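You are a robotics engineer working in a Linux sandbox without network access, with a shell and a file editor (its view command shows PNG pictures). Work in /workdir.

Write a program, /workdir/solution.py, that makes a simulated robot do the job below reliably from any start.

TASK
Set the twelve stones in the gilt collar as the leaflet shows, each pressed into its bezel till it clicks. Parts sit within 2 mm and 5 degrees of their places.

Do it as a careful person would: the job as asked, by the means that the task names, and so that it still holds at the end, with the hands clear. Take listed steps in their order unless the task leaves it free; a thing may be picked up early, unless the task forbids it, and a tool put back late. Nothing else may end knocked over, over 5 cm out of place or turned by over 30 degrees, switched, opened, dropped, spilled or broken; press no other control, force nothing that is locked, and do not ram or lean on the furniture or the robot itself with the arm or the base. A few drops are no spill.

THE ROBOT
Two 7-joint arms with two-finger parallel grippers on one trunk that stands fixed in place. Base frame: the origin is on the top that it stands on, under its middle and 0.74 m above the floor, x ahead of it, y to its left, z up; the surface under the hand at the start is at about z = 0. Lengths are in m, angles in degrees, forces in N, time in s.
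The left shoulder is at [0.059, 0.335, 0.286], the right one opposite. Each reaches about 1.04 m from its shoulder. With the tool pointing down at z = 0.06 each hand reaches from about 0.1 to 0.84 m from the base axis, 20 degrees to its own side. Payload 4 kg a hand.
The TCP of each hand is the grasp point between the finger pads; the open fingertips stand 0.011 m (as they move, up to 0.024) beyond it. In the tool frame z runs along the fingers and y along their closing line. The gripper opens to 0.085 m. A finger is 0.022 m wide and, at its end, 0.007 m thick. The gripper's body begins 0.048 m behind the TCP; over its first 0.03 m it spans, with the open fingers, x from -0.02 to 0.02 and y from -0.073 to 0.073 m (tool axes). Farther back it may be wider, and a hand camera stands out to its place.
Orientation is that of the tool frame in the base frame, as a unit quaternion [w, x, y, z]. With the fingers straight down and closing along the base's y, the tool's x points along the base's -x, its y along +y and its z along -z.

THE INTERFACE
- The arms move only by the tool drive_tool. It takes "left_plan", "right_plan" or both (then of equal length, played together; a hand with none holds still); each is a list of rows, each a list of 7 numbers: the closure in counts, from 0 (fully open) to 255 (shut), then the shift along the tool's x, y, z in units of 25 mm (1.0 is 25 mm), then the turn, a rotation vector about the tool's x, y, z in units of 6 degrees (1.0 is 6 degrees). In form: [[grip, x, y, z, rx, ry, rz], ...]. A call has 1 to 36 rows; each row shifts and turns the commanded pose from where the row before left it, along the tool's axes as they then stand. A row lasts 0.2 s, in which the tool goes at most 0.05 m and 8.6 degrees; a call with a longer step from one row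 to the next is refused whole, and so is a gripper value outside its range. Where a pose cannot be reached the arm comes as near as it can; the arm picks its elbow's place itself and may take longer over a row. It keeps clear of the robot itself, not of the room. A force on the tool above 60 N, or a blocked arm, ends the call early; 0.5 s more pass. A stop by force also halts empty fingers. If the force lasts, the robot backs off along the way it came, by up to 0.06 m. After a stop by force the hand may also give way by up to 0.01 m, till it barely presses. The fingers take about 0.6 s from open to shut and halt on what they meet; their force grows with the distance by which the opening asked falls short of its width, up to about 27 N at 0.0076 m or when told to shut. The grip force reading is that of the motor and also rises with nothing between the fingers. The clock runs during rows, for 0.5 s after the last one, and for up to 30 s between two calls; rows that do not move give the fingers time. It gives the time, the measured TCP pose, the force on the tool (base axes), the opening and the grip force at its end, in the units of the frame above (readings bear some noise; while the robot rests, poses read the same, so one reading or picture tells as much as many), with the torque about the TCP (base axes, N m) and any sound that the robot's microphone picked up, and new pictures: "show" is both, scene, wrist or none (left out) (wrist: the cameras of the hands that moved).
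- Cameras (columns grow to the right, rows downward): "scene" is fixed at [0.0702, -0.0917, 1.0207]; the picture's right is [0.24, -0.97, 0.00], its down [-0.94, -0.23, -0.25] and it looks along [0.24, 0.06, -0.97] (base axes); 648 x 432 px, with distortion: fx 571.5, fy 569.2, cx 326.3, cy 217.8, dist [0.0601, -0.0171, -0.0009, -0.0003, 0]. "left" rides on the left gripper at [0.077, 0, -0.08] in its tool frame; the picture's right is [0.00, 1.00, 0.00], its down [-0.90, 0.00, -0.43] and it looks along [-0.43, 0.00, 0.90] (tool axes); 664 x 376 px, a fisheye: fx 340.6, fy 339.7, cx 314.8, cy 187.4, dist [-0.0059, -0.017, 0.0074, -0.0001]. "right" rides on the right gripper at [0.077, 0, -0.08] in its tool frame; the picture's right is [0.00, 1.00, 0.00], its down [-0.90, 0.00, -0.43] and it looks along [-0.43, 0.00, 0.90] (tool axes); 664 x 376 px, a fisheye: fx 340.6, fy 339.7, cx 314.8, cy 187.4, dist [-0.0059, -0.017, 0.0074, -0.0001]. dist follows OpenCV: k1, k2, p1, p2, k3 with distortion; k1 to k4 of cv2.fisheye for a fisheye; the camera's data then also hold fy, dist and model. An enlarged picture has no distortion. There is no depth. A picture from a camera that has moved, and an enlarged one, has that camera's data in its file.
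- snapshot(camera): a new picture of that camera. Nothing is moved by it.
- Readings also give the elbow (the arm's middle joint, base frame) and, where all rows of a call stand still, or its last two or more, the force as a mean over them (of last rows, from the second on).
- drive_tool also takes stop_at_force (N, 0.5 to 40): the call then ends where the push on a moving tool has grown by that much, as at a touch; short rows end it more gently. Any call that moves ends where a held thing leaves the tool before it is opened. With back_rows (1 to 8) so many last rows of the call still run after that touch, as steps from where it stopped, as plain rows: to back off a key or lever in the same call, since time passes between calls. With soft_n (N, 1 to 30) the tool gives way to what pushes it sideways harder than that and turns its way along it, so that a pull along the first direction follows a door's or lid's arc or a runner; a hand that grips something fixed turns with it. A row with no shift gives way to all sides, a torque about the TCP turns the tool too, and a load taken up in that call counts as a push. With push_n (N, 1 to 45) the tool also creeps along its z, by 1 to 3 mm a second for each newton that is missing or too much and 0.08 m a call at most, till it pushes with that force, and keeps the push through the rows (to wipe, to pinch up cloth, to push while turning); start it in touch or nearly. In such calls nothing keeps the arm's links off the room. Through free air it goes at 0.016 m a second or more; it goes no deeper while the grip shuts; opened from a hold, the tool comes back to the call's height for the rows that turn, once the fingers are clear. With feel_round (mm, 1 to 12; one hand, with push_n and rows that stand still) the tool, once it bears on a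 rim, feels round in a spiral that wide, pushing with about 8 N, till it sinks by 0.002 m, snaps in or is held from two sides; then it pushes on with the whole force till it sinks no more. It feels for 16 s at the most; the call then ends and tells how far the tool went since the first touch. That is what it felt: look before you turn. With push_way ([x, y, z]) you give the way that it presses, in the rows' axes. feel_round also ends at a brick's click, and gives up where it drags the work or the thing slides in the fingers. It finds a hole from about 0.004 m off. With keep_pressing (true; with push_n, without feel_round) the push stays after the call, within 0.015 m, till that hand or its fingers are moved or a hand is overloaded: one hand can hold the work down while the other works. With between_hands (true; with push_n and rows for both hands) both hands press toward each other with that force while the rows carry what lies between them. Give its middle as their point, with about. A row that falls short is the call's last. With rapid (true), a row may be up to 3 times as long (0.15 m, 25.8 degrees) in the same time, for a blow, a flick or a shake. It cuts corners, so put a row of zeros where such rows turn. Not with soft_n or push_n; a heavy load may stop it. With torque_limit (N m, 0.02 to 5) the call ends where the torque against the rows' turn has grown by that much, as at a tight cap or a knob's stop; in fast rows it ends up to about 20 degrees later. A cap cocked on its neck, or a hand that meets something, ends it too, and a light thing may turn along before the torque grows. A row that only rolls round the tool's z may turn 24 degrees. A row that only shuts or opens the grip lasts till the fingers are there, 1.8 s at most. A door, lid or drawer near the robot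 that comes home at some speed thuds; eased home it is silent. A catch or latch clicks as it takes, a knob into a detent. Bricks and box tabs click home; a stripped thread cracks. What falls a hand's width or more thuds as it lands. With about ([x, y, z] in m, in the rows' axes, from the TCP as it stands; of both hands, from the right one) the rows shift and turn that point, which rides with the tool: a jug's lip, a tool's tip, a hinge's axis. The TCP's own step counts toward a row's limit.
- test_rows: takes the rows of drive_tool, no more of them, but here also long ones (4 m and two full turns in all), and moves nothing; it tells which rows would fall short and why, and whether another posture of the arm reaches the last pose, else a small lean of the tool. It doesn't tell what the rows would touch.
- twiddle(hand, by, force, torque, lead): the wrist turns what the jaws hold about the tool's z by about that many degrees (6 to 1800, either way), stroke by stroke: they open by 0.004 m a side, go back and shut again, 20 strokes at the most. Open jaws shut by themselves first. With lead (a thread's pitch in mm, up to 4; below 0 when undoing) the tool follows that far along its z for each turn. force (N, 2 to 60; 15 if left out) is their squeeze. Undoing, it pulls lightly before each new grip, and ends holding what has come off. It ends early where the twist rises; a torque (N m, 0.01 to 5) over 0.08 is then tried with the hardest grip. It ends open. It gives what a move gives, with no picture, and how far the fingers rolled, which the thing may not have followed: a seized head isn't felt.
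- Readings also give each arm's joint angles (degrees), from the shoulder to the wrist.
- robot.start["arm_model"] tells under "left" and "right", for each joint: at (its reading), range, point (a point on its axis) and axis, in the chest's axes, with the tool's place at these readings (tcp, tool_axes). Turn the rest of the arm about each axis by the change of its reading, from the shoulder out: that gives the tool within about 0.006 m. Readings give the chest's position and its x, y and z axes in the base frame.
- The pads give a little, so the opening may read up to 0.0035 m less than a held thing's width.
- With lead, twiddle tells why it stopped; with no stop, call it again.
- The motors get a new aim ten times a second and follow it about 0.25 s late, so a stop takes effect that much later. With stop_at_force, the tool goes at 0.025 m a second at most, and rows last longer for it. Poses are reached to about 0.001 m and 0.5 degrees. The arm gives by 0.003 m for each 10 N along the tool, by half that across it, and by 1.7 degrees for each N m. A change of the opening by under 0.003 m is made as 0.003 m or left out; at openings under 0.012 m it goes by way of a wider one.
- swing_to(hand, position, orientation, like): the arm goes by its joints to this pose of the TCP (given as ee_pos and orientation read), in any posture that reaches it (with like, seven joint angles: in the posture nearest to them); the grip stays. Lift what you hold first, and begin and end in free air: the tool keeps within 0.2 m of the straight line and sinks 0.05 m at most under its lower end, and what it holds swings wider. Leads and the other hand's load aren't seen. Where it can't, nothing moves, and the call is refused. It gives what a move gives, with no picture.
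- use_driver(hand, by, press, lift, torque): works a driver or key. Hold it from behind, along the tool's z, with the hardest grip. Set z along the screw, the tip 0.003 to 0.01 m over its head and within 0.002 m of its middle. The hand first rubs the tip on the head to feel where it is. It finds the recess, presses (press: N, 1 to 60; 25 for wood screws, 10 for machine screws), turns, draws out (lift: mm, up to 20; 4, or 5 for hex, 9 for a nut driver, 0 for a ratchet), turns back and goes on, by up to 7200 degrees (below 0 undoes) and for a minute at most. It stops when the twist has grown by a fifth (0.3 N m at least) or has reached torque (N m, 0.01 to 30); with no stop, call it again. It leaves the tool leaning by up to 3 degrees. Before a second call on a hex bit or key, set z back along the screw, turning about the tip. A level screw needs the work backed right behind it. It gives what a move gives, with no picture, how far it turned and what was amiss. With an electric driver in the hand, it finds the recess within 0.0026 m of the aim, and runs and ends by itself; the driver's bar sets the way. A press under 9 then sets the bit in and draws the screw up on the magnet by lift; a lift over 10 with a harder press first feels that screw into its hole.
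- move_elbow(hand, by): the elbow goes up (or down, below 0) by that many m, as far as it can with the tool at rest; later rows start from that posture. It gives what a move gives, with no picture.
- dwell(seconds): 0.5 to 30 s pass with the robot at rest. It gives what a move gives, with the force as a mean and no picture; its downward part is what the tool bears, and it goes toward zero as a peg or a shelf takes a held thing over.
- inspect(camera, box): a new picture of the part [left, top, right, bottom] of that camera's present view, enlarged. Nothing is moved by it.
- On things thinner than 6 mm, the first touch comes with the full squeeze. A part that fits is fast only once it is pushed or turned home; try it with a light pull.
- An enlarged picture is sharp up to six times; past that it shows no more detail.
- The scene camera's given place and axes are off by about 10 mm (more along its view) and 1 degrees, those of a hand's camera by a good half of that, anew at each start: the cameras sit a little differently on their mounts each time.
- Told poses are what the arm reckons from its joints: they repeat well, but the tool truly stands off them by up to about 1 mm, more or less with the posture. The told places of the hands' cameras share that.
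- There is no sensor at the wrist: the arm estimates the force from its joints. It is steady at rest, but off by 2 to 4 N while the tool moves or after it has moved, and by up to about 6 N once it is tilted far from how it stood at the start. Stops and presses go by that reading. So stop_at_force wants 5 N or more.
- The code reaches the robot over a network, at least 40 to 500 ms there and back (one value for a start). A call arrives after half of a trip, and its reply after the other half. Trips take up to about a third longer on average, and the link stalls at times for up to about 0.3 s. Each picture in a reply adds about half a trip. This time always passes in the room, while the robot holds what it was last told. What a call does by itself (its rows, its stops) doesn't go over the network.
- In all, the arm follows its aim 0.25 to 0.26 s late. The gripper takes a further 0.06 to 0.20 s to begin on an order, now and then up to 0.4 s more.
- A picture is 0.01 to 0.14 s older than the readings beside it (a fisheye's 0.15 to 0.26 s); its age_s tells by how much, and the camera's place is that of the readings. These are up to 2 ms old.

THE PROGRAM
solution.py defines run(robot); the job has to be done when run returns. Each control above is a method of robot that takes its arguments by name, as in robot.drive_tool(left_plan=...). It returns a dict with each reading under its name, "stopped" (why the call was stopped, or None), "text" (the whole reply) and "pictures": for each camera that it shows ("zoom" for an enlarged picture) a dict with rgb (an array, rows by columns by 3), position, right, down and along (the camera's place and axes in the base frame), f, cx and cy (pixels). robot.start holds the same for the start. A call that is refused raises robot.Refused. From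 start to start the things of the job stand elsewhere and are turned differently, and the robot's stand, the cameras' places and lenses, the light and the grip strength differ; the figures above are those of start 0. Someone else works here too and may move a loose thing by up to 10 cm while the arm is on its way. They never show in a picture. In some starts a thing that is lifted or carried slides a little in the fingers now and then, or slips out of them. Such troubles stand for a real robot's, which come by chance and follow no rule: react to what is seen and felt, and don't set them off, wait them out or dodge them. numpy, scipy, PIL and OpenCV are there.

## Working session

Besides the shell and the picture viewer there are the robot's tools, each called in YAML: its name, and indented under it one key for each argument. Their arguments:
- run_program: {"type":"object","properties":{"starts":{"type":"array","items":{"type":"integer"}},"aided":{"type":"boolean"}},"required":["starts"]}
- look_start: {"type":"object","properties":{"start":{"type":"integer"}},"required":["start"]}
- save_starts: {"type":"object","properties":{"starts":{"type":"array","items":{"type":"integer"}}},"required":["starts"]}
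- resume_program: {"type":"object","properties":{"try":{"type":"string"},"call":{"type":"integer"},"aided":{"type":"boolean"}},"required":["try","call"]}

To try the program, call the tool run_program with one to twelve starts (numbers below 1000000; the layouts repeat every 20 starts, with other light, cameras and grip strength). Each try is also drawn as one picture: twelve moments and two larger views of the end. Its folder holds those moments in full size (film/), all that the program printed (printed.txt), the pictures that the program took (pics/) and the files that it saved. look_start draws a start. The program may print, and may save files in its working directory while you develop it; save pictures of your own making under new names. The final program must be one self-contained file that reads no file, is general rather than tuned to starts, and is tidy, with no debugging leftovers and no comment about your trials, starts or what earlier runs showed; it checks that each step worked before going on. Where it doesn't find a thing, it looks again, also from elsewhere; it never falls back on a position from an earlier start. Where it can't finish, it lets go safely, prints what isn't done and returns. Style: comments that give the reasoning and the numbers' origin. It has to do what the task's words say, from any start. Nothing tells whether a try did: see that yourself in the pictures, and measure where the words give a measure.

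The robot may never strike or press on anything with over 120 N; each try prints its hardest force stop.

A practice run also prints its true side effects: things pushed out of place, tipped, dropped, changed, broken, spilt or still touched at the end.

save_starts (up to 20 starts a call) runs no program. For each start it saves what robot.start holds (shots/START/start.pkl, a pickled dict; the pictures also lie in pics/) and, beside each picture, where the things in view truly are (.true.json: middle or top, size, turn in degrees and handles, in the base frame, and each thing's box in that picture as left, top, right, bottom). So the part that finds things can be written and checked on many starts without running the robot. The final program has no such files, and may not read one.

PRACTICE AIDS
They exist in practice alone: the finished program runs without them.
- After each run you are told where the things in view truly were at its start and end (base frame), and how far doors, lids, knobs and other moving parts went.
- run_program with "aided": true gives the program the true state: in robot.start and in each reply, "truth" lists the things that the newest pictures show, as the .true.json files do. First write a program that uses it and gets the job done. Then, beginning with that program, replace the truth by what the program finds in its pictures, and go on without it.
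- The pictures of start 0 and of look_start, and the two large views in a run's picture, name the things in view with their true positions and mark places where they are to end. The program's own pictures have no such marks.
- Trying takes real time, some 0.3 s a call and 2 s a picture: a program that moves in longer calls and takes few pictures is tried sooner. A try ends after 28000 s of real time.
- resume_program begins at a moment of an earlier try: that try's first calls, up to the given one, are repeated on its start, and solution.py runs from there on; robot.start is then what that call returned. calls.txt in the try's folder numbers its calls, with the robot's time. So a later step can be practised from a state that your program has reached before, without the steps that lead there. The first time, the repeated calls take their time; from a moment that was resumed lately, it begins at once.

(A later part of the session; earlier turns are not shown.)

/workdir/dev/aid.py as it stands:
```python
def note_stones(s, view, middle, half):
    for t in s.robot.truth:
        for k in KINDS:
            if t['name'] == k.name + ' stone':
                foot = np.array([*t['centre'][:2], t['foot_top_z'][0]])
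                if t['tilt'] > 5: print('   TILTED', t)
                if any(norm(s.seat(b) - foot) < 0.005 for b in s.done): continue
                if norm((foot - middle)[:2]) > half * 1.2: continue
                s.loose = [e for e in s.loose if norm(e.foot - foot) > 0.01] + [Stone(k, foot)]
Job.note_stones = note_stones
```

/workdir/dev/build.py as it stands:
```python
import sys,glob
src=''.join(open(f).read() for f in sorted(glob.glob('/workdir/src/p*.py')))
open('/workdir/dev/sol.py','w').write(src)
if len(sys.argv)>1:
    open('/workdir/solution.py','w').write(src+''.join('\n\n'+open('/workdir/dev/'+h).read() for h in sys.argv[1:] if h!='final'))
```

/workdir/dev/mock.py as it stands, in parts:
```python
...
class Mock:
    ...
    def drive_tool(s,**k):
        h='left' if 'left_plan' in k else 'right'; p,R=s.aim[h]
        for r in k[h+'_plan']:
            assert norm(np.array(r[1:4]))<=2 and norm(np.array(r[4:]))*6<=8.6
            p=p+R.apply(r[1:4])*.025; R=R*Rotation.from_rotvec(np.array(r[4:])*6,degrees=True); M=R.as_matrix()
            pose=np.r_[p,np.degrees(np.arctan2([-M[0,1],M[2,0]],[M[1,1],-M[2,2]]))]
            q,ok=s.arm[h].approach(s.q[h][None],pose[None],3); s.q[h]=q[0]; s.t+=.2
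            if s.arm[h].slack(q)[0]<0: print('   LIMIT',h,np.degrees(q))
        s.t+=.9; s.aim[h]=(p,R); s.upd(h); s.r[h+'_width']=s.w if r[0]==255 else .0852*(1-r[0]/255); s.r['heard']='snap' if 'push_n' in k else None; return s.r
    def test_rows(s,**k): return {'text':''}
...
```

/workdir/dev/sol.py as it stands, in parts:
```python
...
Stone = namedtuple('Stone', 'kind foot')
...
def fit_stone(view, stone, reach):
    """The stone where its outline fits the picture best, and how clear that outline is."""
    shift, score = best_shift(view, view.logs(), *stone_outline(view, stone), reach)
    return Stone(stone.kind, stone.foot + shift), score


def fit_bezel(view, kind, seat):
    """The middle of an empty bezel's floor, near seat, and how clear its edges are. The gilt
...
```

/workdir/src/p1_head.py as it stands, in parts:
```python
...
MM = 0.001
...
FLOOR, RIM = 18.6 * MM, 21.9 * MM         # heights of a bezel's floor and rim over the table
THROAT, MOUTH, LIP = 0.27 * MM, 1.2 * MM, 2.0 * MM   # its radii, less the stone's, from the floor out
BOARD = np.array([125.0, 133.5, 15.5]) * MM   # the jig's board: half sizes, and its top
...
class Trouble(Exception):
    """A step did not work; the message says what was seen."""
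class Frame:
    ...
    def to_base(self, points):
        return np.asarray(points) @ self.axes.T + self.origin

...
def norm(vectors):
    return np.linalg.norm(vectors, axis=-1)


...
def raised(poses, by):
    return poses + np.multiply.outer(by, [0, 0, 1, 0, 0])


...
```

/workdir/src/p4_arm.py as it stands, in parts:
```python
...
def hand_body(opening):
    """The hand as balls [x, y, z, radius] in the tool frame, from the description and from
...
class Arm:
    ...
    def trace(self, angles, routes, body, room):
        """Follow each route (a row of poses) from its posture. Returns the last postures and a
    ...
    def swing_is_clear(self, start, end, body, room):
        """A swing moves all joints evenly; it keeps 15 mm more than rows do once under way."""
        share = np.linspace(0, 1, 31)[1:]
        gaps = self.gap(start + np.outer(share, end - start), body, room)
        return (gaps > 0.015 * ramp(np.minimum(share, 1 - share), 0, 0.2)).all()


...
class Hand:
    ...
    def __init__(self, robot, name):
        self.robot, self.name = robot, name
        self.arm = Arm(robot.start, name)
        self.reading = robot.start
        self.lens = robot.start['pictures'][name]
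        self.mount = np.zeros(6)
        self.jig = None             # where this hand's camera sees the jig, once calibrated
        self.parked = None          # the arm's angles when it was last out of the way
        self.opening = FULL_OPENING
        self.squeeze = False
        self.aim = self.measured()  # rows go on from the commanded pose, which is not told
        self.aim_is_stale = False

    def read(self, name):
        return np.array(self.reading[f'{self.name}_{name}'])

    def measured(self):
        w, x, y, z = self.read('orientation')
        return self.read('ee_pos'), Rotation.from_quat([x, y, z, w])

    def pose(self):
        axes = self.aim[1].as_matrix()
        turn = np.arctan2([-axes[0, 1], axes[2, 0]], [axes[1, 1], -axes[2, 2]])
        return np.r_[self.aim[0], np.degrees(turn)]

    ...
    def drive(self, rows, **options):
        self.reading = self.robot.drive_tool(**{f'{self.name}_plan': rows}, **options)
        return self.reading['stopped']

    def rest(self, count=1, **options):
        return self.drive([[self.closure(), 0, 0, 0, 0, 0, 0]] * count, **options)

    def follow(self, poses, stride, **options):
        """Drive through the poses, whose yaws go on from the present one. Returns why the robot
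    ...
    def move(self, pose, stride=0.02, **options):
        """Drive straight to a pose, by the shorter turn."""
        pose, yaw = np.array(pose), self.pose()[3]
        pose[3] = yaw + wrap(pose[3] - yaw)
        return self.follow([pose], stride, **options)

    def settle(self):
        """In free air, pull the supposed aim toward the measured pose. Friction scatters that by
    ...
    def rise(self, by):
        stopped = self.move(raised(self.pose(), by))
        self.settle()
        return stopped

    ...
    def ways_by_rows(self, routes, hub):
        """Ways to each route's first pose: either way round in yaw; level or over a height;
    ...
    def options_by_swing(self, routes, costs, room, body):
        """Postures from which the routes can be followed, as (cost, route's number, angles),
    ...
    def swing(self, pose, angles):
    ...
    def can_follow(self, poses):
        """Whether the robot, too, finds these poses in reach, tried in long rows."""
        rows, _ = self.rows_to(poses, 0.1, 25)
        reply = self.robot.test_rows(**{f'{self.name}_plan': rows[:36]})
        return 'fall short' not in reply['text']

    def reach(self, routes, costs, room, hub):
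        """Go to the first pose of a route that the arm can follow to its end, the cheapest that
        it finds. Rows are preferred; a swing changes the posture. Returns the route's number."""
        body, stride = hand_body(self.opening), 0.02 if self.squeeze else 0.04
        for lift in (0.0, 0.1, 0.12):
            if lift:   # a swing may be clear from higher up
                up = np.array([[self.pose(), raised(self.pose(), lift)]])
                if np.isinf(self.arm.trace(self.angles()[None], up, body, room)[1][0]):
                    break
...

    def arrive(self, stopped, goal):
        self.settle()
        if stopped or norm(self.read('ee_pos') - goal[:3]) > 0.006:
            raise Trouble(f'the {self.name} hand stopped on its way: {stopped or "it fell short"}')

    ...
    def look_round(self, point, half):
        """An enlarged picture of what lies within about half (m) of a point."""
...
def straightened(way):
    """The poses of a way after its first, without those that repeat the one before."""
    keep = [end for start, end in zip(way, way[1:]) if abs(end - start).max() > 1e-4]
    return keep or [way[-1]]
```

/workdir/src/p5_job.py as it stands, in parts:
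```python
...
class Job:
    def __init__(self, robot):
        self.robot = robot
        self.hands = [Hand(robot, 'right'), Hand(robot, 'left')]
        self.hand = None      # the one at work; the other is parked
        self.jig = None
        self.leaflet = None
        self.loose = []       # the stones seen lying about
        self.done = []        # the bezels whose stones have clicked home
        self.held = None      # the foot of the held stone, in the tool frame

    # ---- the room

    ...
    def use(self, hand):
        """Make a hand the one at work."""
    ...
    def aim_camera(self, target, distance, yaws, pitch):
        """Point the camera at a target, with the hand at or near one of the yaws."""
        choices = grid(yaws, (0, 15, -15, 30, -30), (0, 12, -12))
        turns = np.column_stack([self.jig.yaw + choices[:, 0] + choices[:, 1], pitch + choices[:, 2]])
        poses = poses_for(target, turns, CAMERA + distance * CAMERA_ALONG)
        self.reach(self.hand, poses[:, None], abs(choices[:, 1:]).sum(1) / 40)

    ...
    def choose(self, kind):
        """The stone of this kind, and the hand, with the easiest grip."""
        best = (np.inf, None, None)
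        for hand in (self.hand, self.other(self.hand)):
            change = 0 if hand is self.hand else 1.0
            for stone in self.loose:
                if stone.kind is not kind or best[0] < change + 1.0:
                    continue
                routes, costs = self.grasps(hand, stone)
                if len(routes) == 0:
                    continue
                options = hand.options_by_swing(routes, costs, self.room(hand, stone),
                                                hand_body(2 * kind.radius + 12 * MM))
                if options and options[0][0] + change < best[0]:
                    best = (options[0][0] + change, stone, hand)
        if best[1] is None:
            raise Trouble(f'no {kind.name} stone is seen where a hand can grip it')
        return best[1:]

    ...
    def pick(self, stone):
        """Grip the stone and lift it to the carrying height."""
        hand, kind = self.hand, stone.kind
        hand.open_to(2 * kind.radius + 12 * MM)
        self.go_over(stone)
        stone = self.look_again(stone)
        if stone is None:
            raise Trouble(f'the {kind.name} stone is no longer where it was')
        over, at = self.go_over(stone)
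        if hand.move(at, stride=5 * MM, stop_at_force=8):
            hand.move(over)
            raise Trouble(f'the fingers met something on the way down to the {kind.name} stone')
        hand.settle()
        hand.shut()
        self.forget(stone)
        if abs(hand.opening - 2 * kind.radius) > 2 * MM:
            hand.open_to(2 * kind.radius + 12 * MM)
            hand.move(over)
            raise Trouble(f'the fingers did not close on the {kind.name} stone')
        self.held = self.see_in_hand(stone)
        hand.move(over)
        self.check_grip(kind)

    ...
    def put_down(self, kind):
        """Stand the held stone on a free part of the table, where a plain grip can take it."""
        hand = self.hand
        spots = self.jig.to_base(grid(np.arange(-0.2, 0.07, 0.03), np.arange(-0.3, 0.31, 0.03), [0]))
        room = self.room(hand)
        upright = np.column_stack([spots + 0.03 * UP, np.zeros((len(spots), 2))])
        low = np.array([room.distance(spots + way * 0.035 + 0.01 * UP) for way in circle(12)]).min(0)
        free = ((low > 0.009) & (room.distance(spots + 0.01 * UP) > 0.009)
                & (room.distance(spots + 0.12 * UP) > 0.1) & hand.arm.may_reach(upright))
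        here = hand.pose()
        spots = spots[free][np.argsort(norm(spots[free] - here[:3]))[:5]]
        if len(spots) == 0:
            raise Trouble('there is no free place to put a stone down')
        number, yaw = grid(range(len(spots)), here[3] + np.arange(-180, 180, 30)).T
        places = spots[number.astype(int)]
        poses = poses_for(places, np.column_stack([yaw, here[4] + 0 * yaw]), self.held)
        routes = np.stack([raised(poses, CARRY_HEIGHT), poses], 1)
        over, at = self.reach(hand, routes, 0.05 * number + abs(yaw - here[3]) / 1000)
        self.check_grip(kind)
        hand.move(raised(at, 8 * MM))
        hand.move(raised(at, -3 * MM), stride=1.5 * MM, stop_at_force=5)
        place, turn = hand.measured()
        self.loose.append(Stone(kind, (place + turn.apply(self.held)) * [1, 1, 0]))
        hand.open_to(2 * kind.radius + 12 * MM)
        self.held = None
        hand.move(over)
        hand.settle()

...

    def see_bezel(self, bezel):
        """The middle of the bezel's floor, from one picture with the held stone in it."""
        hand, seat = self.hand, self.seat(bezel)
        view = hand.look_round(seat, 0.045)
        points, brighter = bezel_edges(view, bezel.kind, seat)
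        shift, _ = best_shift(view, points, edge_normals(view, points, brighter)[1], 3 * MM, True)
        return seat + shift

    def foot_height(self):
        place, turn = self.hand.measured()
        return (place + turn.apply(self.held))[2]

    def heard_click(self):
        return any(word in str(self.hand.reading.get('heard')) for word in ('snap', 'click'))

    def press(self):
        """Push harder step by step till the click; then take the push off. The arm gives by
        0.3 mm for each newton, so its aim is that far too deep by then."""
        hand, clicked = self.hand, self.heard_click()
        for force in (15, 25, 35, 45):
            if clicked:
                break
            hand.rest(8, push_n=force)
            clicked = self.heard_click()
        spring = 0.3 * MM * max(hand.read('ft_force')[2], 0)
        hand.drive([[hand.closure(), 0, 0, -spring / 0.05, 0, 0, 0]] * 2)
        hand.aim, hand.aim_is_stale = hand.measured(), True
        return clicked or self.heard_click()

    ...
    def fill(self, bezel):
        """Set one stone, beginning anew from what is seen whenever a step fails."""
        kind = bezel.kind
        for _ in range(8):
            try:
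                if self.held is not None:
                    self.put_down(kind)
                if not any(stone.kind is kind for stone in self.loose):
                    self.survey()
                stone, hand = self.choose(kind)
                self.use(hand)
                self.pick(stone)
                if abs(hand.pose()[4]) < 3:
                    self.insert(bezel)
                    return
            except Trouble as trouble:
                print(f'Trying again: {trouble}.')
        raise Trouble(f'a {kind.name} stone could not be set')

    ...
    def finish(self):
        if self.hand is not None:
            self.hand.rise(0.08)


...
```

View /workdir/tmp/a.png

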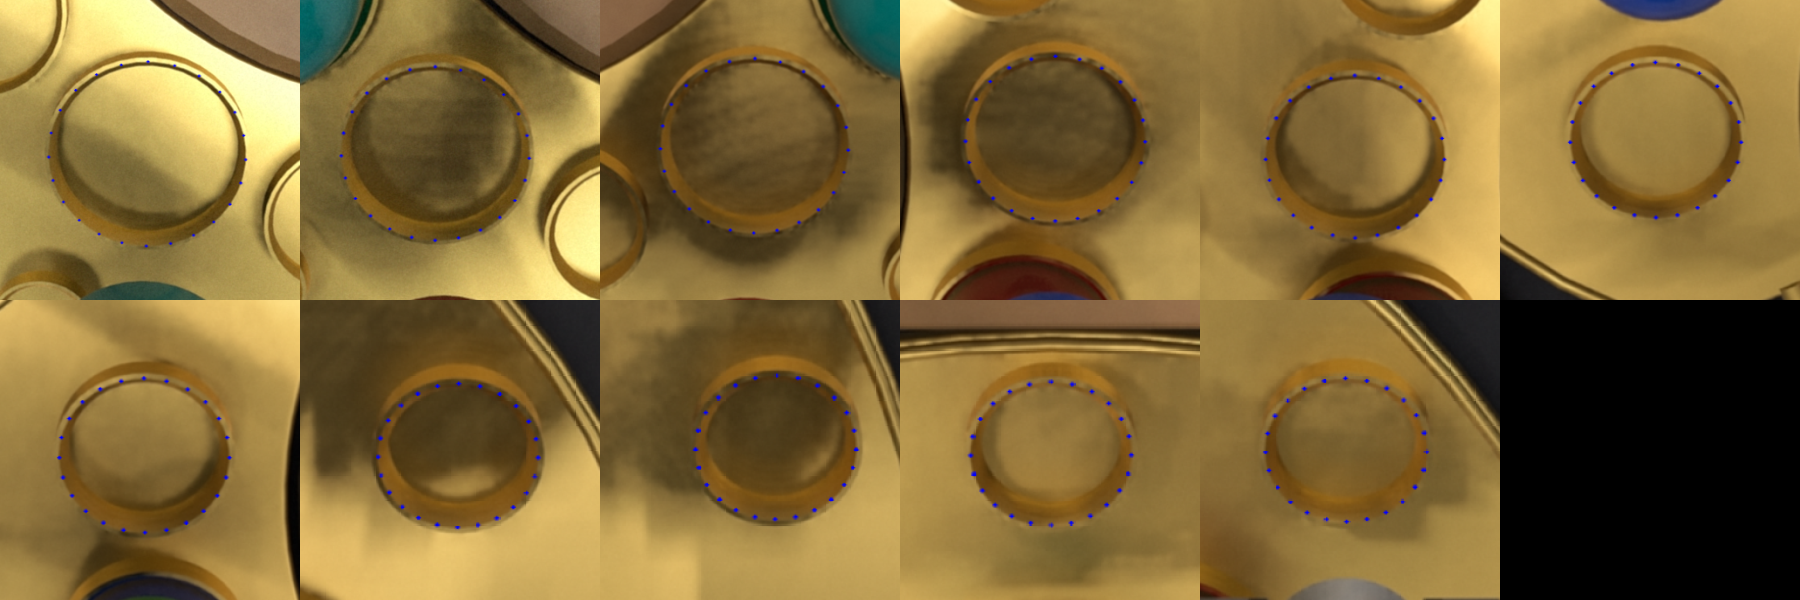

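```bash
cd /workdir && python3 - <<'E'
p='src/p1_head.py'; s=open(p).read()
s=s.replace("0.27 * MM, 1.2 * MM, 2.0 * MM","0.27 * MM, 1.1 * MM, 1.8 * MM")
open(p,'w').write(s)

p='src/p4_arm.py'; s=open(p).read()
a=s.index('    def reach(self, routes'); b=s.index('    def arrive(')
s=s[:a]+'''    def go(self, routes, costs, room, hub):
        """Go to the first pose of a route that the arm can follow to its end, the cheapest that
        it finds. Rows are preferred; a swing changes the posture, and may end higher up. Returns
        the route's number, or None where there is no way."""
        body, stride = hand_body(self.opening), 0.02 if self.squeeze else 0.04
        ways, numbers, detours = self.ways_by_rows(routes[:24], hub)
        onward = routes[numbers, 1:] - routes[numbers, :1] + ways[:, -1:]
        starts = np.tile(self.angles(), (len(ways), 1))
        total = costs[numbers] + detours + self.arm.trace(
            starts, np.concatenate([ways, onward], 1), body, room)[1]
        options = [(total[k], numbers[k], ways[k], None) for k in total.argsort()[:4]
                   if np.isfinite(total[k])]
        swing_cost = 3.0 if self.squeeze else 0.7
        if not options or options[0][0] > costs.min() + swing_cost + 0.4:
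            for lift in (0.0, 0.12):
                longer = np.concatenate([raised(routes[:, :1], lift), routes], 1)
                options += [(cost + swing_cost + lift, number, longer[number, :2], angles)
                            for cost, number, angles
                            in self.options_by_swing(longer, costs, room, body)[:40]]
        for _, number, way, angles in sorted(options, key=lambda option: option[0]):
            if angles is None and self.can_follow(way[1:]):
                self.arrive(self.follow(straightened(way), stride), way[-1])
                return number
            if (angles is not None and self.arm.swing_is_clear(self.angles(), angles, body, room)
                    and self.swing(way[0], angles)):
                self.arrive(self.reading['stopped'] or self.move(way[1], stride), way[1])
                return number
        return None

    def reach(self, routes, costs, room, hub):
        """As go; where there is no way from here, try from higher up and from over the hub."""
        over_hub = np.array([[[*hub[:2], 0.3, yaw, 0]] for yaw in range(0, 360, 30)])
        for stations in (None, raised(self.pose(), 0.1)[None, None], over_hub):
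            if stations is None or self.go(stations, np.zeros(len(stations)), room, hub) is not None:
                number = self.go(routes, costs, room, hub)
                if number is not None:
                    return number
        raise Trouble(f'the {self.name} arm finds no clear way to {routes[0, 0, :3].round(3)}')

'''+s[b:]
s=s.replace('''        self.reading = self.robot.drive_tool(**{f'{self.name}_plan': rows}, **options)
''','''        self.reading = self.robot.drive_tool(**{f'{self.name}_plan': rows}, **options)
        self.clicked |= any(word in str(self.reading.get('heard')) for word in ('snap', 'click'))
''')
s=s.replace('''        self.squeeze = False
        self.aim = self.measured()''','''        self.squeeze = False
        self.clicked = False        # whether a click was heard since this was last cleared
        self.aim = self.measured()''')
open(p,'w').write(s)

p='src/p5_job.py'; s=open(p).read()
s=s.replace('''        self.held = None      # the foot of the held stone, in the tool frame
''','''        self.held = None      # the foot of the held stone, in the tool frame
        self.failed = []      # (hand, place) of each attempt to take a stone that did not work
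''')
s=s.replace('''            change = 0 if hand is self.hand else 1.0
            for stone in self.loose:
                if stone.kind is not kind or best[0] < change + 1.0:
''','''            for stone in self.loose:
                change = (hand is not self.hand) + 1.5 * sum(
                    who is hand and norm(place - stone.foot) < 0.01 for who, place in self.failed)
                if stone.kind is not kind or best[0] < change + 1.0:
''')
s=s.replace('''                self.use(hand)
                self.pick(stone)
''','''                self.failed.append((hand, stone.foot))
                self.use(hand)
                self.pick(stone)
                self.failed.pop()
''')
a=s.index('    def see_bezel'); b=s.index('    def foot_height')
s=s[:a]+'''    def see_bezel(self, bezel):
        """The middle of the bezel's floor, from one picture with the held stone in it."""
        hand, seat = self.hand, self.seat(bezel)
        place, turn = hand.measured()
        foot = place + turn.apply(self.held)
        view = hand.look_round(0.6 * seat + 0.4 * foot, 0.048)
        fit_stone(view, Stone(bezel.kind, foot), 5 * MM)
        return fit_bezel(view, bezel.kind, seat)[0]

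'''+s[b:]
a=s.index('    def heard_click'); b=s.index('    def press')
s=s[:a]+s[b:]
s=s.replace('''        hand, clicked = self.hand, self.heard_click()
        for force in (15, 25, 35, 45):
            if clicked:
                break
            hand.rest(8, push_n=force)
            clicked = self.heard_click()
''','''        hand = self.hand
        for force in (15, 25, 35, 45):
            if not hand.clicked:
                hand.rest(8, push_n=force)
''').replace("return clicked or self.heard_click()","return hand.clicked")
s=s.replace('''        hand.settle()
        hand.move(raised(seated, -3 * MM)''','''        hand.settle()
        hand.clicked = False
        hand.move(raised(seated, -3 * MM)''')
s=s.replace('''            self.hand.rise(0.08)
''','''            self.aim_camera(self.jig.to_base([-0.045, 0, RIM]), 0.22, (0, 180), 20)
            self.hand.look_round(self.jig.to_base([-0.045, 0, RIM]), 0.1)
''')
open(p,'w').write(s)
E
python3 dev/build.py
sed -i "s/r\['heard'\]='snap' if/r['heard']='snap' if/" dev/mock.py
(OMP_NUM_THREADS=1 timeout 560 python3 dev/mock.py 0 4 9 1 2 3 5 6 > tmp/m1.txt 2>&1 &) ; OMP_NUM_THREADS=1 timeout 560 python3 dev/mock.py 11 19 14 15 7 8 10 12 > tmp/m2.txt 2>&1; cat tmp/m1.txt tmp/m2.txt
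```

```text
0 12 sim 426 swings 3 cpu 50 l l r r r r r r r r r l-10 l
4 12 sim 429 swings 5 cpu 50 r-20 r l l lo6 r r ro6 r r r r l
9 12 sim 419 swings 5 cpu 49 l l r r r r r r r r r l-10 l
1 12 sim 460 swings 3 cpu 61 r l l l l-10 l l r r r ro-6 l r-10 r
2 12 sim 407 swings 2 cpu 52 r r r r r r-10 r r-10 r r r r r l
3 12 sim 432 swings 2 cpu 54 r r l l l l r r r ro-6 l l-10 l
5 12 sim 408 swings 1 cpu 46 r r l r r r r r r r r r-10 r
11 12 sim 511 swings 8 cpu 60 l l-10 l r r l-10 l l r r ro6 l l r-10 r
19 12 sim 373 swings 0 cpu 43 l l l l l l l l l l l l
Trying again: the right arm finds no clear way to [-0.07  -0.687  0.42 ].
14 12 sim 438 swings 1 cpu 51 l lo6 lo-6 l r-30 r r r r r ro3 r r+10 r
15 12 sim 426 swings 1 cpu 53 r r l l l-10 l l l lo3 l l l l+10 lo6
7 12 sim 373 swings 0 cpu 44 r r r r r r r r r r r l
8 12 sim 398 swings 3 cpu 48 l-10 l l l l l l l l l l l l
10 12 sim 400 swings 3 cpu 43 r r l l l r r r r r r l
12 12 sim 435 swings 3 cpu 55 r r l l r r l l l l r r-10 r
```

```bash
cd /workdir && python3 dev/build.py hook.py aid.py
```

```text
(no output)
```

run_program:
  starts: [1,2,3,4]
  aided: true

```text
start 1: the program ran to its end; ended at 591 s after 379 calls; force stops 0; side effects: none; picture: runs/009_start1/film.png
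truly, at the start (base frame, m): teal stone middle [0.44, -0.212, 0.009], turned 34.0 degrees; red stone middle [0.181, -0.234, 0.009], turned 122.0 degrees; blue stone middle [0.297, 0.172, 0.008], turned -98.0 degrees; green stone middle [0.263, -0.18, 0.008], turned -105.0 degrees; red stone middle [0.116, -0.129, 0.009], turned -37.0 degrees; blue stone middle [0.07, -0.068, 0.008], turned 47.0 degrees; green stone middle [0.104, 0.129, 0.008], turned 113.0 degrees; white stone middle [0.286, 0.26, 0.007], turned -166.0 degrees; white stone middle [0.154, 0.271, 0.007], turned -18.0 degrees; white stone middle [0.279, -0.286, 0.007], turned 105.0 degrees; white stone middle [0.317, -0.271, 0.007], turned 26.0 degrees; white stone middle [0.411, 0.282, 0.007], turned 44.0 degrees; leaflet middle [0.55, 0.063, 0.133], turned -91.0 degrees; gilt collar middle [0.283, -0.01, 0.019], turned -90.0 degrees; scrap tray middle [0.29, -0.49, 0.012], turned -90.0 degrees; brass finial middle [0.26, -0.69, 0.158], turned -90.0 degrees
truly, at the end (base frame, m): teal stone middle [0.229, -0.011, 0.028], turned 79.0 degrees; red stone middle [0.237, -0.046, 0.028], turned 92.0 degrees; blue stone middle [0.256, -0.072, 0.027], turned -112.0 degrees; green stone middle [0.28, -0.086, 0.027], turned 1.0 degrees; red stone middle [0.236, 0.025, 0.028], turned -37.0 degrees; blue stone middle [0.255, 0.05, 0.027], turned -42.0 degrees; green stone middle [0.278, 0.065, 0.027], turned -37.0 degrees; white stone middle [0.223, -0.084, 0.026], turned -103.0 degrees; white stone middle [0.222, 0.062, 0.026], turned -64.0 degrees; white stone middle [0.199, 0.029, 0.026], turned -135.0 degrees; white stone middle [0.191, -0.011, 0.026], turned -94.0 degrees; white stone middle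 [0.2, -0.051, 0.026], turned 166.0 degrees; gilt collar middle [0.284, -0.01, 0.019], turned -90.0 degrees; leaflet middle [0.55, 0.063, 0.133], turned -91.0 degrees
t 
356 562 put_down/open_to/rest r 1  [0.1763 0.231  0.0282] F [-1.9, 0.8, -0.3] w 0.0276 0.1 q [80, 53, 13, 79, -26, 52, -70]  
357 563 fill/put_down/move r 3  [0.1762 0.2309 0.0747] F [-0.8, 0.4, -0.4] w 0.0276 0.1 q [80, 49, 14, 78, -24, 57, -73]  
   > choose ('white', array([ 0.174,  0.231, -0.   ]), 'right')
358 564 pick/open_to/rest r 1  [0.176  0.2309 0.0743] F [-0.8, 0.3, -0.4] w 0.0276 0.1 q [80, 49, 14, 78, -24, 57, -72]  
360 566 reach/reach/go r 3  [0.1742 0.2313 0.0764] F [-0.5, 0.8, -0.3] w 0.0276 0.0 q [89, 49, 20, 77, -18, 57, -80]  
363 569 reach/reach/go r 3  [0.1732 0.2323 0.0759] F [-0.6, 0.3, -0.2] w 0.0276 0.0 q [89, 49, 20, 77, -18, 57, -81]  
364 572 fill/pick/move r 10 {'stop_at_force': 8} [0.1729 0.2318 0.0293] F [-1.3, -0.3, -0.8] w 0.0276 0.0 q [88, 53, 19, 78, -19, 52, -80]  
365 573 pick/shut/rest r 1  [0.1729 0.2318 0.0293] F [-1.5, -0.1, -1.0] w 0.0148 38.0 q [88, 53, 18, 78, -19, 52, -80]  
   > best_shift (array([ 1.3 , -0.75]), 0.69)
   > see_in_hand [ 1.486   0.3983 29.3007]
367 574 fill/pick/move r 3  [0.173  0.2314 0.0759] F [-2.3, 0.4, -1.8] w 0.0148 39.0 q [89, 49, 19, 77, -17, 57, -81]  
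369 578 reach/reach/go r 11  [0.2171 0.0742 0.0751] F [-1.7, 1.1, -1.3] w 0.0148 39.0 q [89, 37, 30, 108, -27, 42, -104]  
   > best_shift (array([-0.3, -0.5]), 0.7)
   > best_shift (array([-0.3 , -2.95]), 0.63)
371 579 _run_code/fill/insert r 4  [0.2212 0.0615 0.0564] F [-0.5, 0.0, -0.6] w 0.0148 39.3 q [88, 38, 30, 111, -29, 39, -100]  
372 582 fill/insert/move r 10 {'stop_at_force': 6} [0.2217 0.0618 0.0497] F [-2.1, -0.3, -0.3] w 0.0148 38.6 q [87, 39, 29, 111, -30, 38, -99] STOP stopped in row 10 (right hand): the force on the tool changed by as much as was asked; the commanded pose now lies on the row's line, as far along as the tool got 
   > foot_height 1.8
373 584 insert/press/rest r 8 {'push_n': 15} [0.2215 0.0622 0.0484] F [-3.2, -3.7, 13.3] w 0.0148 38.6 q [87, 39, 29, 111, -30, 38, -99]  HEARD snap
374 585 fill/insert/press r 2  [0.2214 0.0621 0.0484] F [-2.7, -2.2, 6.9] w 0.0148 39.2 q [87, 39, 29, 111, -30, 38, -99]  
375 586 insert/open_to/rest r 1  [0.2214 0.062  0.0483] F [-2.0, -0.2, -1.1] w 0.0196 0.2 q [87, 39, 29, 111, -30, 38, -99]  
376 587 insert/rise/move r 3  [0.2217 0.0624 0.0864] F [-2.0, 1.3, -2.6] w 0.0196 0.0 q [89, 35, 32, 110, -27, 43, -102]  
378 591 reach/reach/go r 12  [ 0.2124 -0.0093  0.138 ] F [-0.5, -1.0, -2.1] w 0.0196 0.0 q [109, 21, 35, 126, 14, 32, -88]  
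All twelve stones clicked home.

start 2: the program ran to its end; ended at 513 s after 317 calls; force stops 0; side effects: none; picture: runs/009_start2/film.png
truly, at the start (base frame, m): teal stone middle [0.152, -0.012, 0.009], turned 28.0 degrees; red stone middle [0.324, -0.151, 0.009], turned -5.0 degrees; blue stone middle [0.322, 0.282, 0.008], turned -133.0 degrees; green stone middle [0.159, 0.298, 0.008], turned -111.0 degrees; red stone middle [0.428, -0.122, 0.009], turned 159.0 degrees; blue stone middle [0.485, -0.116, 0.008], turned 104.0 degrees; green stone middle [0.152, 0.25, 0.008], turned -113.0 degrees; white stone middle [0.185, 0.054, 0.007], turned 105.0 degrees; white stone middle [0.214, 0.116, 0.007], turned -130.0 degrees; white stone middle [0.22, -0.189, 0.007], turned 65.0 degrees; white stone middle [0.451, -0.212, 0.007], turned 106.0 degrees; white stone middle [0.279, 0.264, 0.007], turned 169.0 degrees; gilt collar middle [0.383, 0.09, 0.019], turned -90.0 degrees; green bead stock jar middle [0.68, 0.47, 0.054], turned -94.0 degrees; leaflet middle [0.621, 0.022, 0.133], turned -90.0 degrees
truly, at the end (base frame, m): teal stone middle [0.329, 0.088, 0.028], turned 29.0 degrees; red stone middle [0.337, 0.053, 0.028], turned 116.0 degrees; blue stone middle [0.356, 0.028, 0.027], turned -57.0 degrees; green stone middle [0.378, 0.165, 0.027], turned -36.0 degrees; red stone middle [0.336, 0.124, 0.028], turned 100.0 degrees; blue stone middle [0.354, 0.15, 0.027], turned 15.0 degrees; green stone middle [0.38, 0.014, 0.027], turned 52.0 degrees; white stone middle [0.299, 0.128, 0.026], turned 104.0 degrees; white stone middle [0.3, 0.048, 0.026], turned -160.0 degrees; white stone middle [0.321, 0.162, 0.026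], turned 155.0 degrees; white stone middle [0.323, 0.015, 0.026], turned -179.0 degrees; white stone middle [0.291, 0.088, 0.026], turned 109.0 degrees; gilt collar middle [0.384, 0.089, 0.019], turned -89.0 degrees; leaflet middle [0.621, 0.022, 0.133], turned -90.0 degrees; brass finial middle [0.36, -0.59, 0.158], turned -90.0 degrees; silver fluted bead middle [0.36, -0.59, 0.141], turned -90.0 degrees
q [27, 21, -12, 104, 9, 51, -34]  
   > measure_felt 0.9270833333333334
   > fit_mount (array([-0.6506,  1.4449, -3.2915, -1.9096, -4.1225, -2.0946]), array([0.3838, 0.0906, 0.0181]), 0.1851348315477454)
295 476 pick/open_to/rest l 1  [0.4119 0.0855 0.1919] F [0.1, 1.0, 1.2] w 0.0268 0.0 q [27, 21, -12, 104, 9, 51, -34]  
297 481 reach/reach/go l 13  [ 0.2204 -0.1897  0.0761] F [-1.1, 1.0, -0.1] w 0.0268 0.0 q [65, 46, -13, 83, 12, 52, -67]  
300 484 reach/reach/go l 3  [ 0.2206 -0.1894  0.0761] F [-1.2, 1.1, -0.2] w 0.0268 0.1 q [65, 46, -13, 83, 12, 52, -67]  
301 486 fill/pick/move l 10 {'stop_at_force': 8} [ 0.2204 -0.1894  0.0297] F [-0.6, 0.4, 0.1] w 0.0268 0.0 q [66, 50, -12, 85, 13, 46, -68]  
302 488 pick/shut/rest l 1  [ 0.2202 -0.1894  0.0297] F [-0.6, 0.2, 0.4] w 0.0148 21.9 q [66, 50, -12, 85, 13, 46, -68]  
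   > best_shift (array([ 1.55, -0.2 ]), 0.65)
   > see_in_hand [ 1.1351 -0.2061 29.705 ]
304 490 fill/pick/move l 3  [ 0.2205 -0.1893  0.0764] F [0.0, 0.8, -1.0] w 0.0148 22.0 q [65, 46, -13, 83, 12, 52, -67]  
306 495 reach/reach/go l 18  [0.3195 0.1528 0.0751] F [-0.7, 0.1, 0.6] w 0.0148 21.3 q [41, 25, 9, 130, -9, 26, -100]  
   > best_shift (array([ 1.15, -0.65]), 0.72)
   > best_shift (array([-1.45, -1.2 ]), 0.7)
308 497 _run_code/fill/insert l 3  [0.321  0.1609 0.0573] F [-0.9, 1.1, 0.6] w 0.0148 22.1 q [39, 28, 8, 131, -10, 22, -98]  
309 500 fill/insert/move l 11 {'stop_at_force': 6} [0.3204 0.1616 0.05  ] F [-1.6, 0.7, 2.1] w 0.0148 21.9 q [39, 29, 8, 132, -10, 20, -97] STOP stopped in row 9 (left hand): the force on the tool changed by as much as was asked; the commanded pose now lies on the row's line, as far along as the tool got 
   > foot_height 1.7
310 502 insert/press/rest l 8 {'push_n': 15} [0.3207 0.1616 0.0498] F [-3.1, 3.8, 14.7] w 0.0148 21.4 q [39, 29, 8, 131, -10, 21, -97]  
311 504 insert/press/rest l 8 {'push_n': 25} [0.3204 0.1617 0.0477] F [-4.9, 6.1, 23.9] w 0.0148 22.1 q [38, 29, 8, 131, -10, 20, -97]  HEARD snap
312 506 fill/insert/press l 2  [0.3204 0.1617 0.0478] F [-1.6, 4.0, 6.2] w 0.0148 22.0 q [39, 29, 8, 131, -10, 20, -97]  
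313 507 insert/open_to/rest l 1  [0.3203 0.1617 0.0477] F [0.2, 0.4, 0.9] w 0.02 0.0 q [38, 29, 8, 132, -10, 20, -97]  
314 508 insert/rise/move l 2  [0.3214 0.1611 0.0867] F [0.7, 0.3, -0.3] w 0.02 0.0 q [41, 23, 11, 130, -8, 28, -99]  
316 513 reach/reach/go l 14  [0.3142 0.0903 0.1393] F [0.4, 1.1, 1.0] w 0.02 0.0 q [63, 15, 6, 132, 35, 27, -87]  
All twelve stones clicked home.

start 3: the program ran to its end; ended at 547 s after 327 calls; force stops 0; side effects: none; picture: runs/009_start3/film.png
truly, at the start (base frame, m): teal stone middle [0.419, -0.294, 0.009], turned -50.0 degrees; red stone middle [0.439, -0.238, 0.009], turned 143.0 degrees; blue stone middle [0.448, 0.195, 0.008], turned 176.0 degrees; green stone middle [0.301, 0.119, 0.008], turned -67.0 degrees; red stone middle [0.239, -0.292, 0.009], turned -165.0 degrees; blue stone middle [0.475, -0.167, 0.008], turned 148.0 degrees; green stone middle [0.257, 0.257, 0.008], turned 143.0 degrees; white stone middle [0.178, -0.169, 0.007], turned -171.0 degrees; white stone middle [0.114, -0.047, 0.007], turned -157.0 degrees; white stone middle [0.366, -0.287, 0.007], turned -81.0 degrees; white stone middle [0.159, -0.269, 0.007], turned -80.0 degrees; white stone middle [0.15, 0.091, 0.007], turned -160.0 degrees; leaflet middle [0.594, -0.06, 0.133], turned -90.0 degrees; gilt collar middle [0.333, -0.06, 0.019], turned -90.0 degrees; scrap tray middle [0.34, -0.54, 0.012], turned -90.0 degrees; green bead stock jar middle [0.63, 0.32, 0.054], turned -94.0 degrees
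truly, at the end (base frame, m): teal stone middle [0.277, -0.06, 0.028], turned -5.0 degrees; red stone middle [0.285, -0.095, 0.028], turned 54.0 degrees; blue stone middle [0.303, 0.001, 0.027], turned -124.0 degrees; green stone middle [0.327, -0.135, 0.027], turned -142.0 degrees; red stone middle [0.285, -0.024, 0.028], turned -90.0 degrees; blue stone middle [0.303, -0.121, 0.027], turned 103.0 degrees; green stone middle [0.327, 0.016, 0.027], turned -113.0 degrees; white stone middle [0.248, -0.02, 0.026], turned -95.0 degrees; white stone middle [0.239, -0.06, 0.026], turned -172.0 degrees; white stone middle [0.248, -0.1, 0.026], turned 9.0 degrees; white stone middle [0.27, 0.013, 0.026], turned -49.0 degrees; white stone middle [0.27, -0.133, 0.026], turned 140.0 degrees; gilt collar middle [0.332, -0.06, 0.019], turned -90.0 degrees; leaflet middle [0.594, -0.06, 0.133], turned -90.0 degrees; brass finial middle [0.31, -0.74, 0.158], turned -90.0 degrees; orange faceted bead middle [0.31, -0.74, 0.128], turned -90.0 degrees
pen_to/rest l 1  [ 0.1922 -0.2344  0.03  ] F [0.3, -0.2, -3.0] w 0.0267 0.0 q [91, 53, 31, 86, -45, 48, -100]  
305 515 fill/put_down/move l 3  [ 0.192  -0.2344  0.0758] F [-0.7, -0.6, -1.7] w 0.0267 0.0 q [92, 49, 34, 85, -42, 53, -103]  
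   > choose ('white', array([ 0.1907, -0.2386,  0.    ]), 'left')
306 516 pick/open_to/rest l 1  [ 0.1921 -0.2347  0.0755] F [-0.7, -0.6, -2.0] w 0.0267 0.0 q [92, 49, 34, 85, -42, 53, -103]  
308 519 reach/reach/go l 5  [ 0.1905 -0.2384  0.0751] F [-0.2, 1.0, -1.2] w 0.0267 0.1 q [94, 53, 35, 75, -32, 62, -100]  
311 522 reach/reach/go l 3  [ 0.1912 -0.2394  0.0754] F [0.4, 0.4, -1.8] w 0.0267 0.1 q [94, 53, 35, 75, -32, 62, -100]  
312 524 fill/pick/move l 10 {'stop_at_force': 8} [ 0.1916 -0.2391  0.0294] F [-0.4, 1.2, -2.1] w 0.0267 0.0 q [94, 57, 33, 76, -33, 57, -99]  
313 526 pick/shut/rest l 1  [ 0.1916 -0.239   0.0293] F [-0.7, 1.0, -1.7] w 0.0149 34.7 q [94, 57, 33, 76, -33, 57, -99]  
   > best_shift (array([-0.05, -0.65]), 0.65)
   > see_in_hand [-0.8427  0.424  29.3023]
315 527 fill/pick/move l 3  [ 0.1907 -0.239   0.0757] F [-0.1, 2.2, -2.6] w 0.0149 35.2 q [94, 53, 34, 75, -31, 62, -101]  
317 532 reach/reach/go l 15  [0.2677 0.006  0.0758] F [-1.4, 0.5, -0.3] w 0.0149 34.8 q [87, 36, 42, 118, -37, 41, -96]  
   > best_shift (array([0.05, 0.35]), 0.68)
   > best_shift (array([-1.4, -0.9]), 0.71)
319 533 _run_code/fill/insert l 3  [0.2684 0.0142 0.0568] F [-1.7, -0.6, -0.6] w 0.0149 35.1 q [85, 37, 41, 120, -40, 38, -92]  
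320 536 fill/insert/move l 10 {'stop_at_force': 6} [0.2691 0.0138 0.05  ] F [-1.4, 0.2, -1.2] w 0.0149 34.7 q [84, 38, 40, 120, -41, 37, -91] STOP stopped in row 10 (left hand): the force on the tool changed by as much as was asked; the commanded pose now lies on the row's line, as far along as the tool got 
   > foot_height 2.1
321 538 insert/press/rest l 8 {'push_n': 15} [0.2694 0.014  0.0487] F [-3.3, 2.7, 13.5] w 0.0149 34.5 q [84, 38, 39, 120, -42, 36, -91]  HEARD snap
322 539 fill/insert/press l 2  [0.2693 0.014  0.0487] F [-2.5, 1.3, 6.4] w 0.0149 34.7 q [84, 38, 39, 120, -41, 36, -91]  
323 541 insert/open_to/rest l 1  [0.2693 0.014  0.0487] F [-1.3, -0.3, -2.1] w 0.0195 0.1 q [84, 38, 39, 120, -41, 36, -91]  
324 542 insert/rise/move l 2  [0.2692 0.0139 0.0864] F [-0.6, 0.1, -2.3] w 0.0195 0.0 q [88, 34, 44, 118, -36, 42, -96]  
326 546 reach/reach/go l 14  [ 0.2631 -0.0591  0.1399] F [0.1, 0.6, -1.2] w 0.0195 0.0 q [104, 30, 40, 112, 0, 36, -69]  
All twelve stones clicked home.

start 4: the program ran to its end; ended at 573 s after 326 calls; force stops 0; side effects: none; picture: runs/009_start4/film.png
truly, at the start (base frame, m): teal stone middle [0.105, 0.006, 0.009], turned -136.0 degrees; red stone middle [0.293, -0.21, 0.009], turned -178.0 degrees; blue stone middle [0.212, 0.211, 0.008], turned 174.0 degrees; green stone middle [0.387, 0.19, 0.008], turned 53.0 degrees; red stone middle [0.086, -0.096, 0.009], turned 126.0 degrees; blue stone middle [0.419, -0.046, 0.008], turned -164.0 degrees; green stone middle [0.418, 0.039, 0.008], turned -140.0 degrees; white stone middle [0.139, 0.07, 0.007], turned -147.0 degrees; white stone middle [0.141, 0.183, 0.007], turned 177.0 degrees; white stone middle [0.236, -0.252, 0.007], turned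 -96.0 degrees; white stone middle [0.381, -0.24, 0.007], turned -119.0 degrees; white stone middle [0.049, 0.175, 0.007], turned -8.0 degrees; leaflet middle [0.544, -0.01, 0.133], turned -90.0 degrees; green bead stock jar middle [0.58, 0.37, 0.054], turned -94.0 degrees; gilt collar middle [0.283, -0.01, 0.019], turned -90.0 degrees; scrap tray middle [0.29, -0.49, 0.012], turned -90.0 degrees
truly, at the end (base frame, m): teal stone middle [0.228, -0.009, 0.028], turned 177.0 degrees; red stone middle [0.235, -0.045, 0.028], turned 121.0 degrees; blue stone middle [0.255, 0.051, 0.027], turned -126.0 degrees; green stone middle [0.277, -0.085, 0.027], turned 158.0 degrees; red stone middle [0.236, 0.026, 0.028], turned 66.0 degrees; blue stone middle [0.253, -0.07, 0.027], turned 106.0 degrees; green stone middle [0.279, 0.066, 0.027], turned -64.0 degrees; white stone middle [0.198, -0.049, 0.026], turned -161.0 degrees; white stone middle [0.19, -0.009, 0.026], turned -167.0 degrees; white stone middle [0.199, 0.031, 0.026], turned -51.0 degrees; white stone middle [0.22, -0.082, 0.026], turned -89.0 degrees; white stone middle [0.222, 0.064, 0.026], turned -22.0 degrees; gilt collar middle [0.283, -0.01, 0.019], turned -91.0 degrees; leaflet middle [0.544, -0.01, 0.133], turned -90.0 degrees
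39 put_down/open_to/rest r 1  [0.0831 0.1688 0.0295] F [-1.6, -1.1, -0.2] w 0.0268 0.0 q [74, 44, -22, 105, 39, 28, 132]  
304 540 fill/put_down/move r 3  [0.0841 0.1682 0.0764] F [-0.9, -2.0, -1.0] w 0.0268 0.1 q [71, 39, -26, 104, 36, 34, 136]  
   > choose ('white', array([ 0.0832,  0.1719, -0.    ]), 'right')
305 542 pick/open_to/rest r 1  [0.0837 0.168  0.0759] F [-0.7, -2.0, -1.1] w 0.0268 0.0 q [71, 40, -26, 104, 36, 34, 136]  
307 544 reach/reach/go r 3  [0.0831 0.172  0.0751] F [0.1, -1.7, 0.3] w 0.0268 0.1 q [68, 46, -32, 92, 29, 50, 144]  
310 547 reach/reach/go r 3  [0.0831 0.1719 0.0751] F [0.1, -1.7, 0.4] w 0.0268 0.0 q [68, 46, -32, 92, 29, 50, 144]  
311 550 fill/pick/move r 10 {'stop_at_force': 8} [0.0834 0.1717 0.0291] F [-1.2, 0.5, -1.0] w 0.0268 0.0 q [70, 50, -29, 94, 32, 45, 141]  
312 551 pick/shut/rest r 1  [0.0839 0.1716 0.029 ] F [-1.4, -0.2, -1.1] w 0.0148 34.8 q [70, 50, -29, 94, 32, 45, 141]  
   > best_shift (array([-0.4 ,  0.25]), 0.66)
   > see_in_hand [-0.5128  0.4517 29.0013]
314 553 fill/pick/move r 3  [0.0839 0.1716 0.0752] F [-1.4, 0.0, -1.8] w 0.0148 35.0 q [68, 46, -31, 92, 29, 50, 144]  
316 557 reach/reach/go r 11  [0.2272 0.0713 0.0746] F [-1.3, -0.5, -2.2] w 0.0148 34.9 q [48, 39, -29, 106, 26, 42, 149]  
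   > best_shift (array([-0.35, -0.5 ]), 0.64)
   > best_shift (array([-0.3 ,  0.55]), 0.56)
318 559 _run_code/fill/insert r 3  [0.2213 0.0634 0.0563] F [-1.1, -0.4, -0.5] w 0.0148 34.3 q [49, 40, -28, 109, 28, 38, 147]  
319 562 fill/insert/move r 10 {'stop_at_force': 6} [0.2212 0.0641 0.0492] F [-0.6, -1.9, 0.2] w 0.0148 33.9 q [49, 41, -27, 109, 29, 38, 146] STOP stopped in row 10 (right hand): the force on the tool changed by as much as was asked; the commanded pose now lies on the row's line, as far along as the tool got 
   > foot_height 1.6
320 564 insert/press/rest r 8 {'push_n': 15} [0.2214 0.0639 0.0477] F [-2.7, -6.2, 16.0] w 0.0148 34.9 q [49, 41, -27, 109, 29, 37, 146]  HEARD snap
321 565 fill/insert/press r 2  [0.2214 0.0638 0.0477] F [-1.7, -3.0, 5.1] w 0.0148 34.6 q [49, 41, -27, 109, 29, 37, 146]  
322 567 insert/open_to/rest r 1  [0.2214 0.0638 0.0476] F [-1.1, -2.0, -0.3] w 0.0196 0.0 q [49, 41, -27, 109, 29, 37, 146]  
323 568 insert/rise/move r 2  [0.221  0.0636 0.0861] F [-0.5, -2.9, -2.1] w 0.0196 0.1 q [47, 37, -31, 107, 27, 44, 148]  
325 573 reach/reach/go r 12  [ 0.2621 -0.0093  0.1389] F [-1.3, -1.7, -0.8] w 0.0196 0.1 q [29, 34, -26, 102, -2, 59, 129]  
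All twelve stones clicked home.
```

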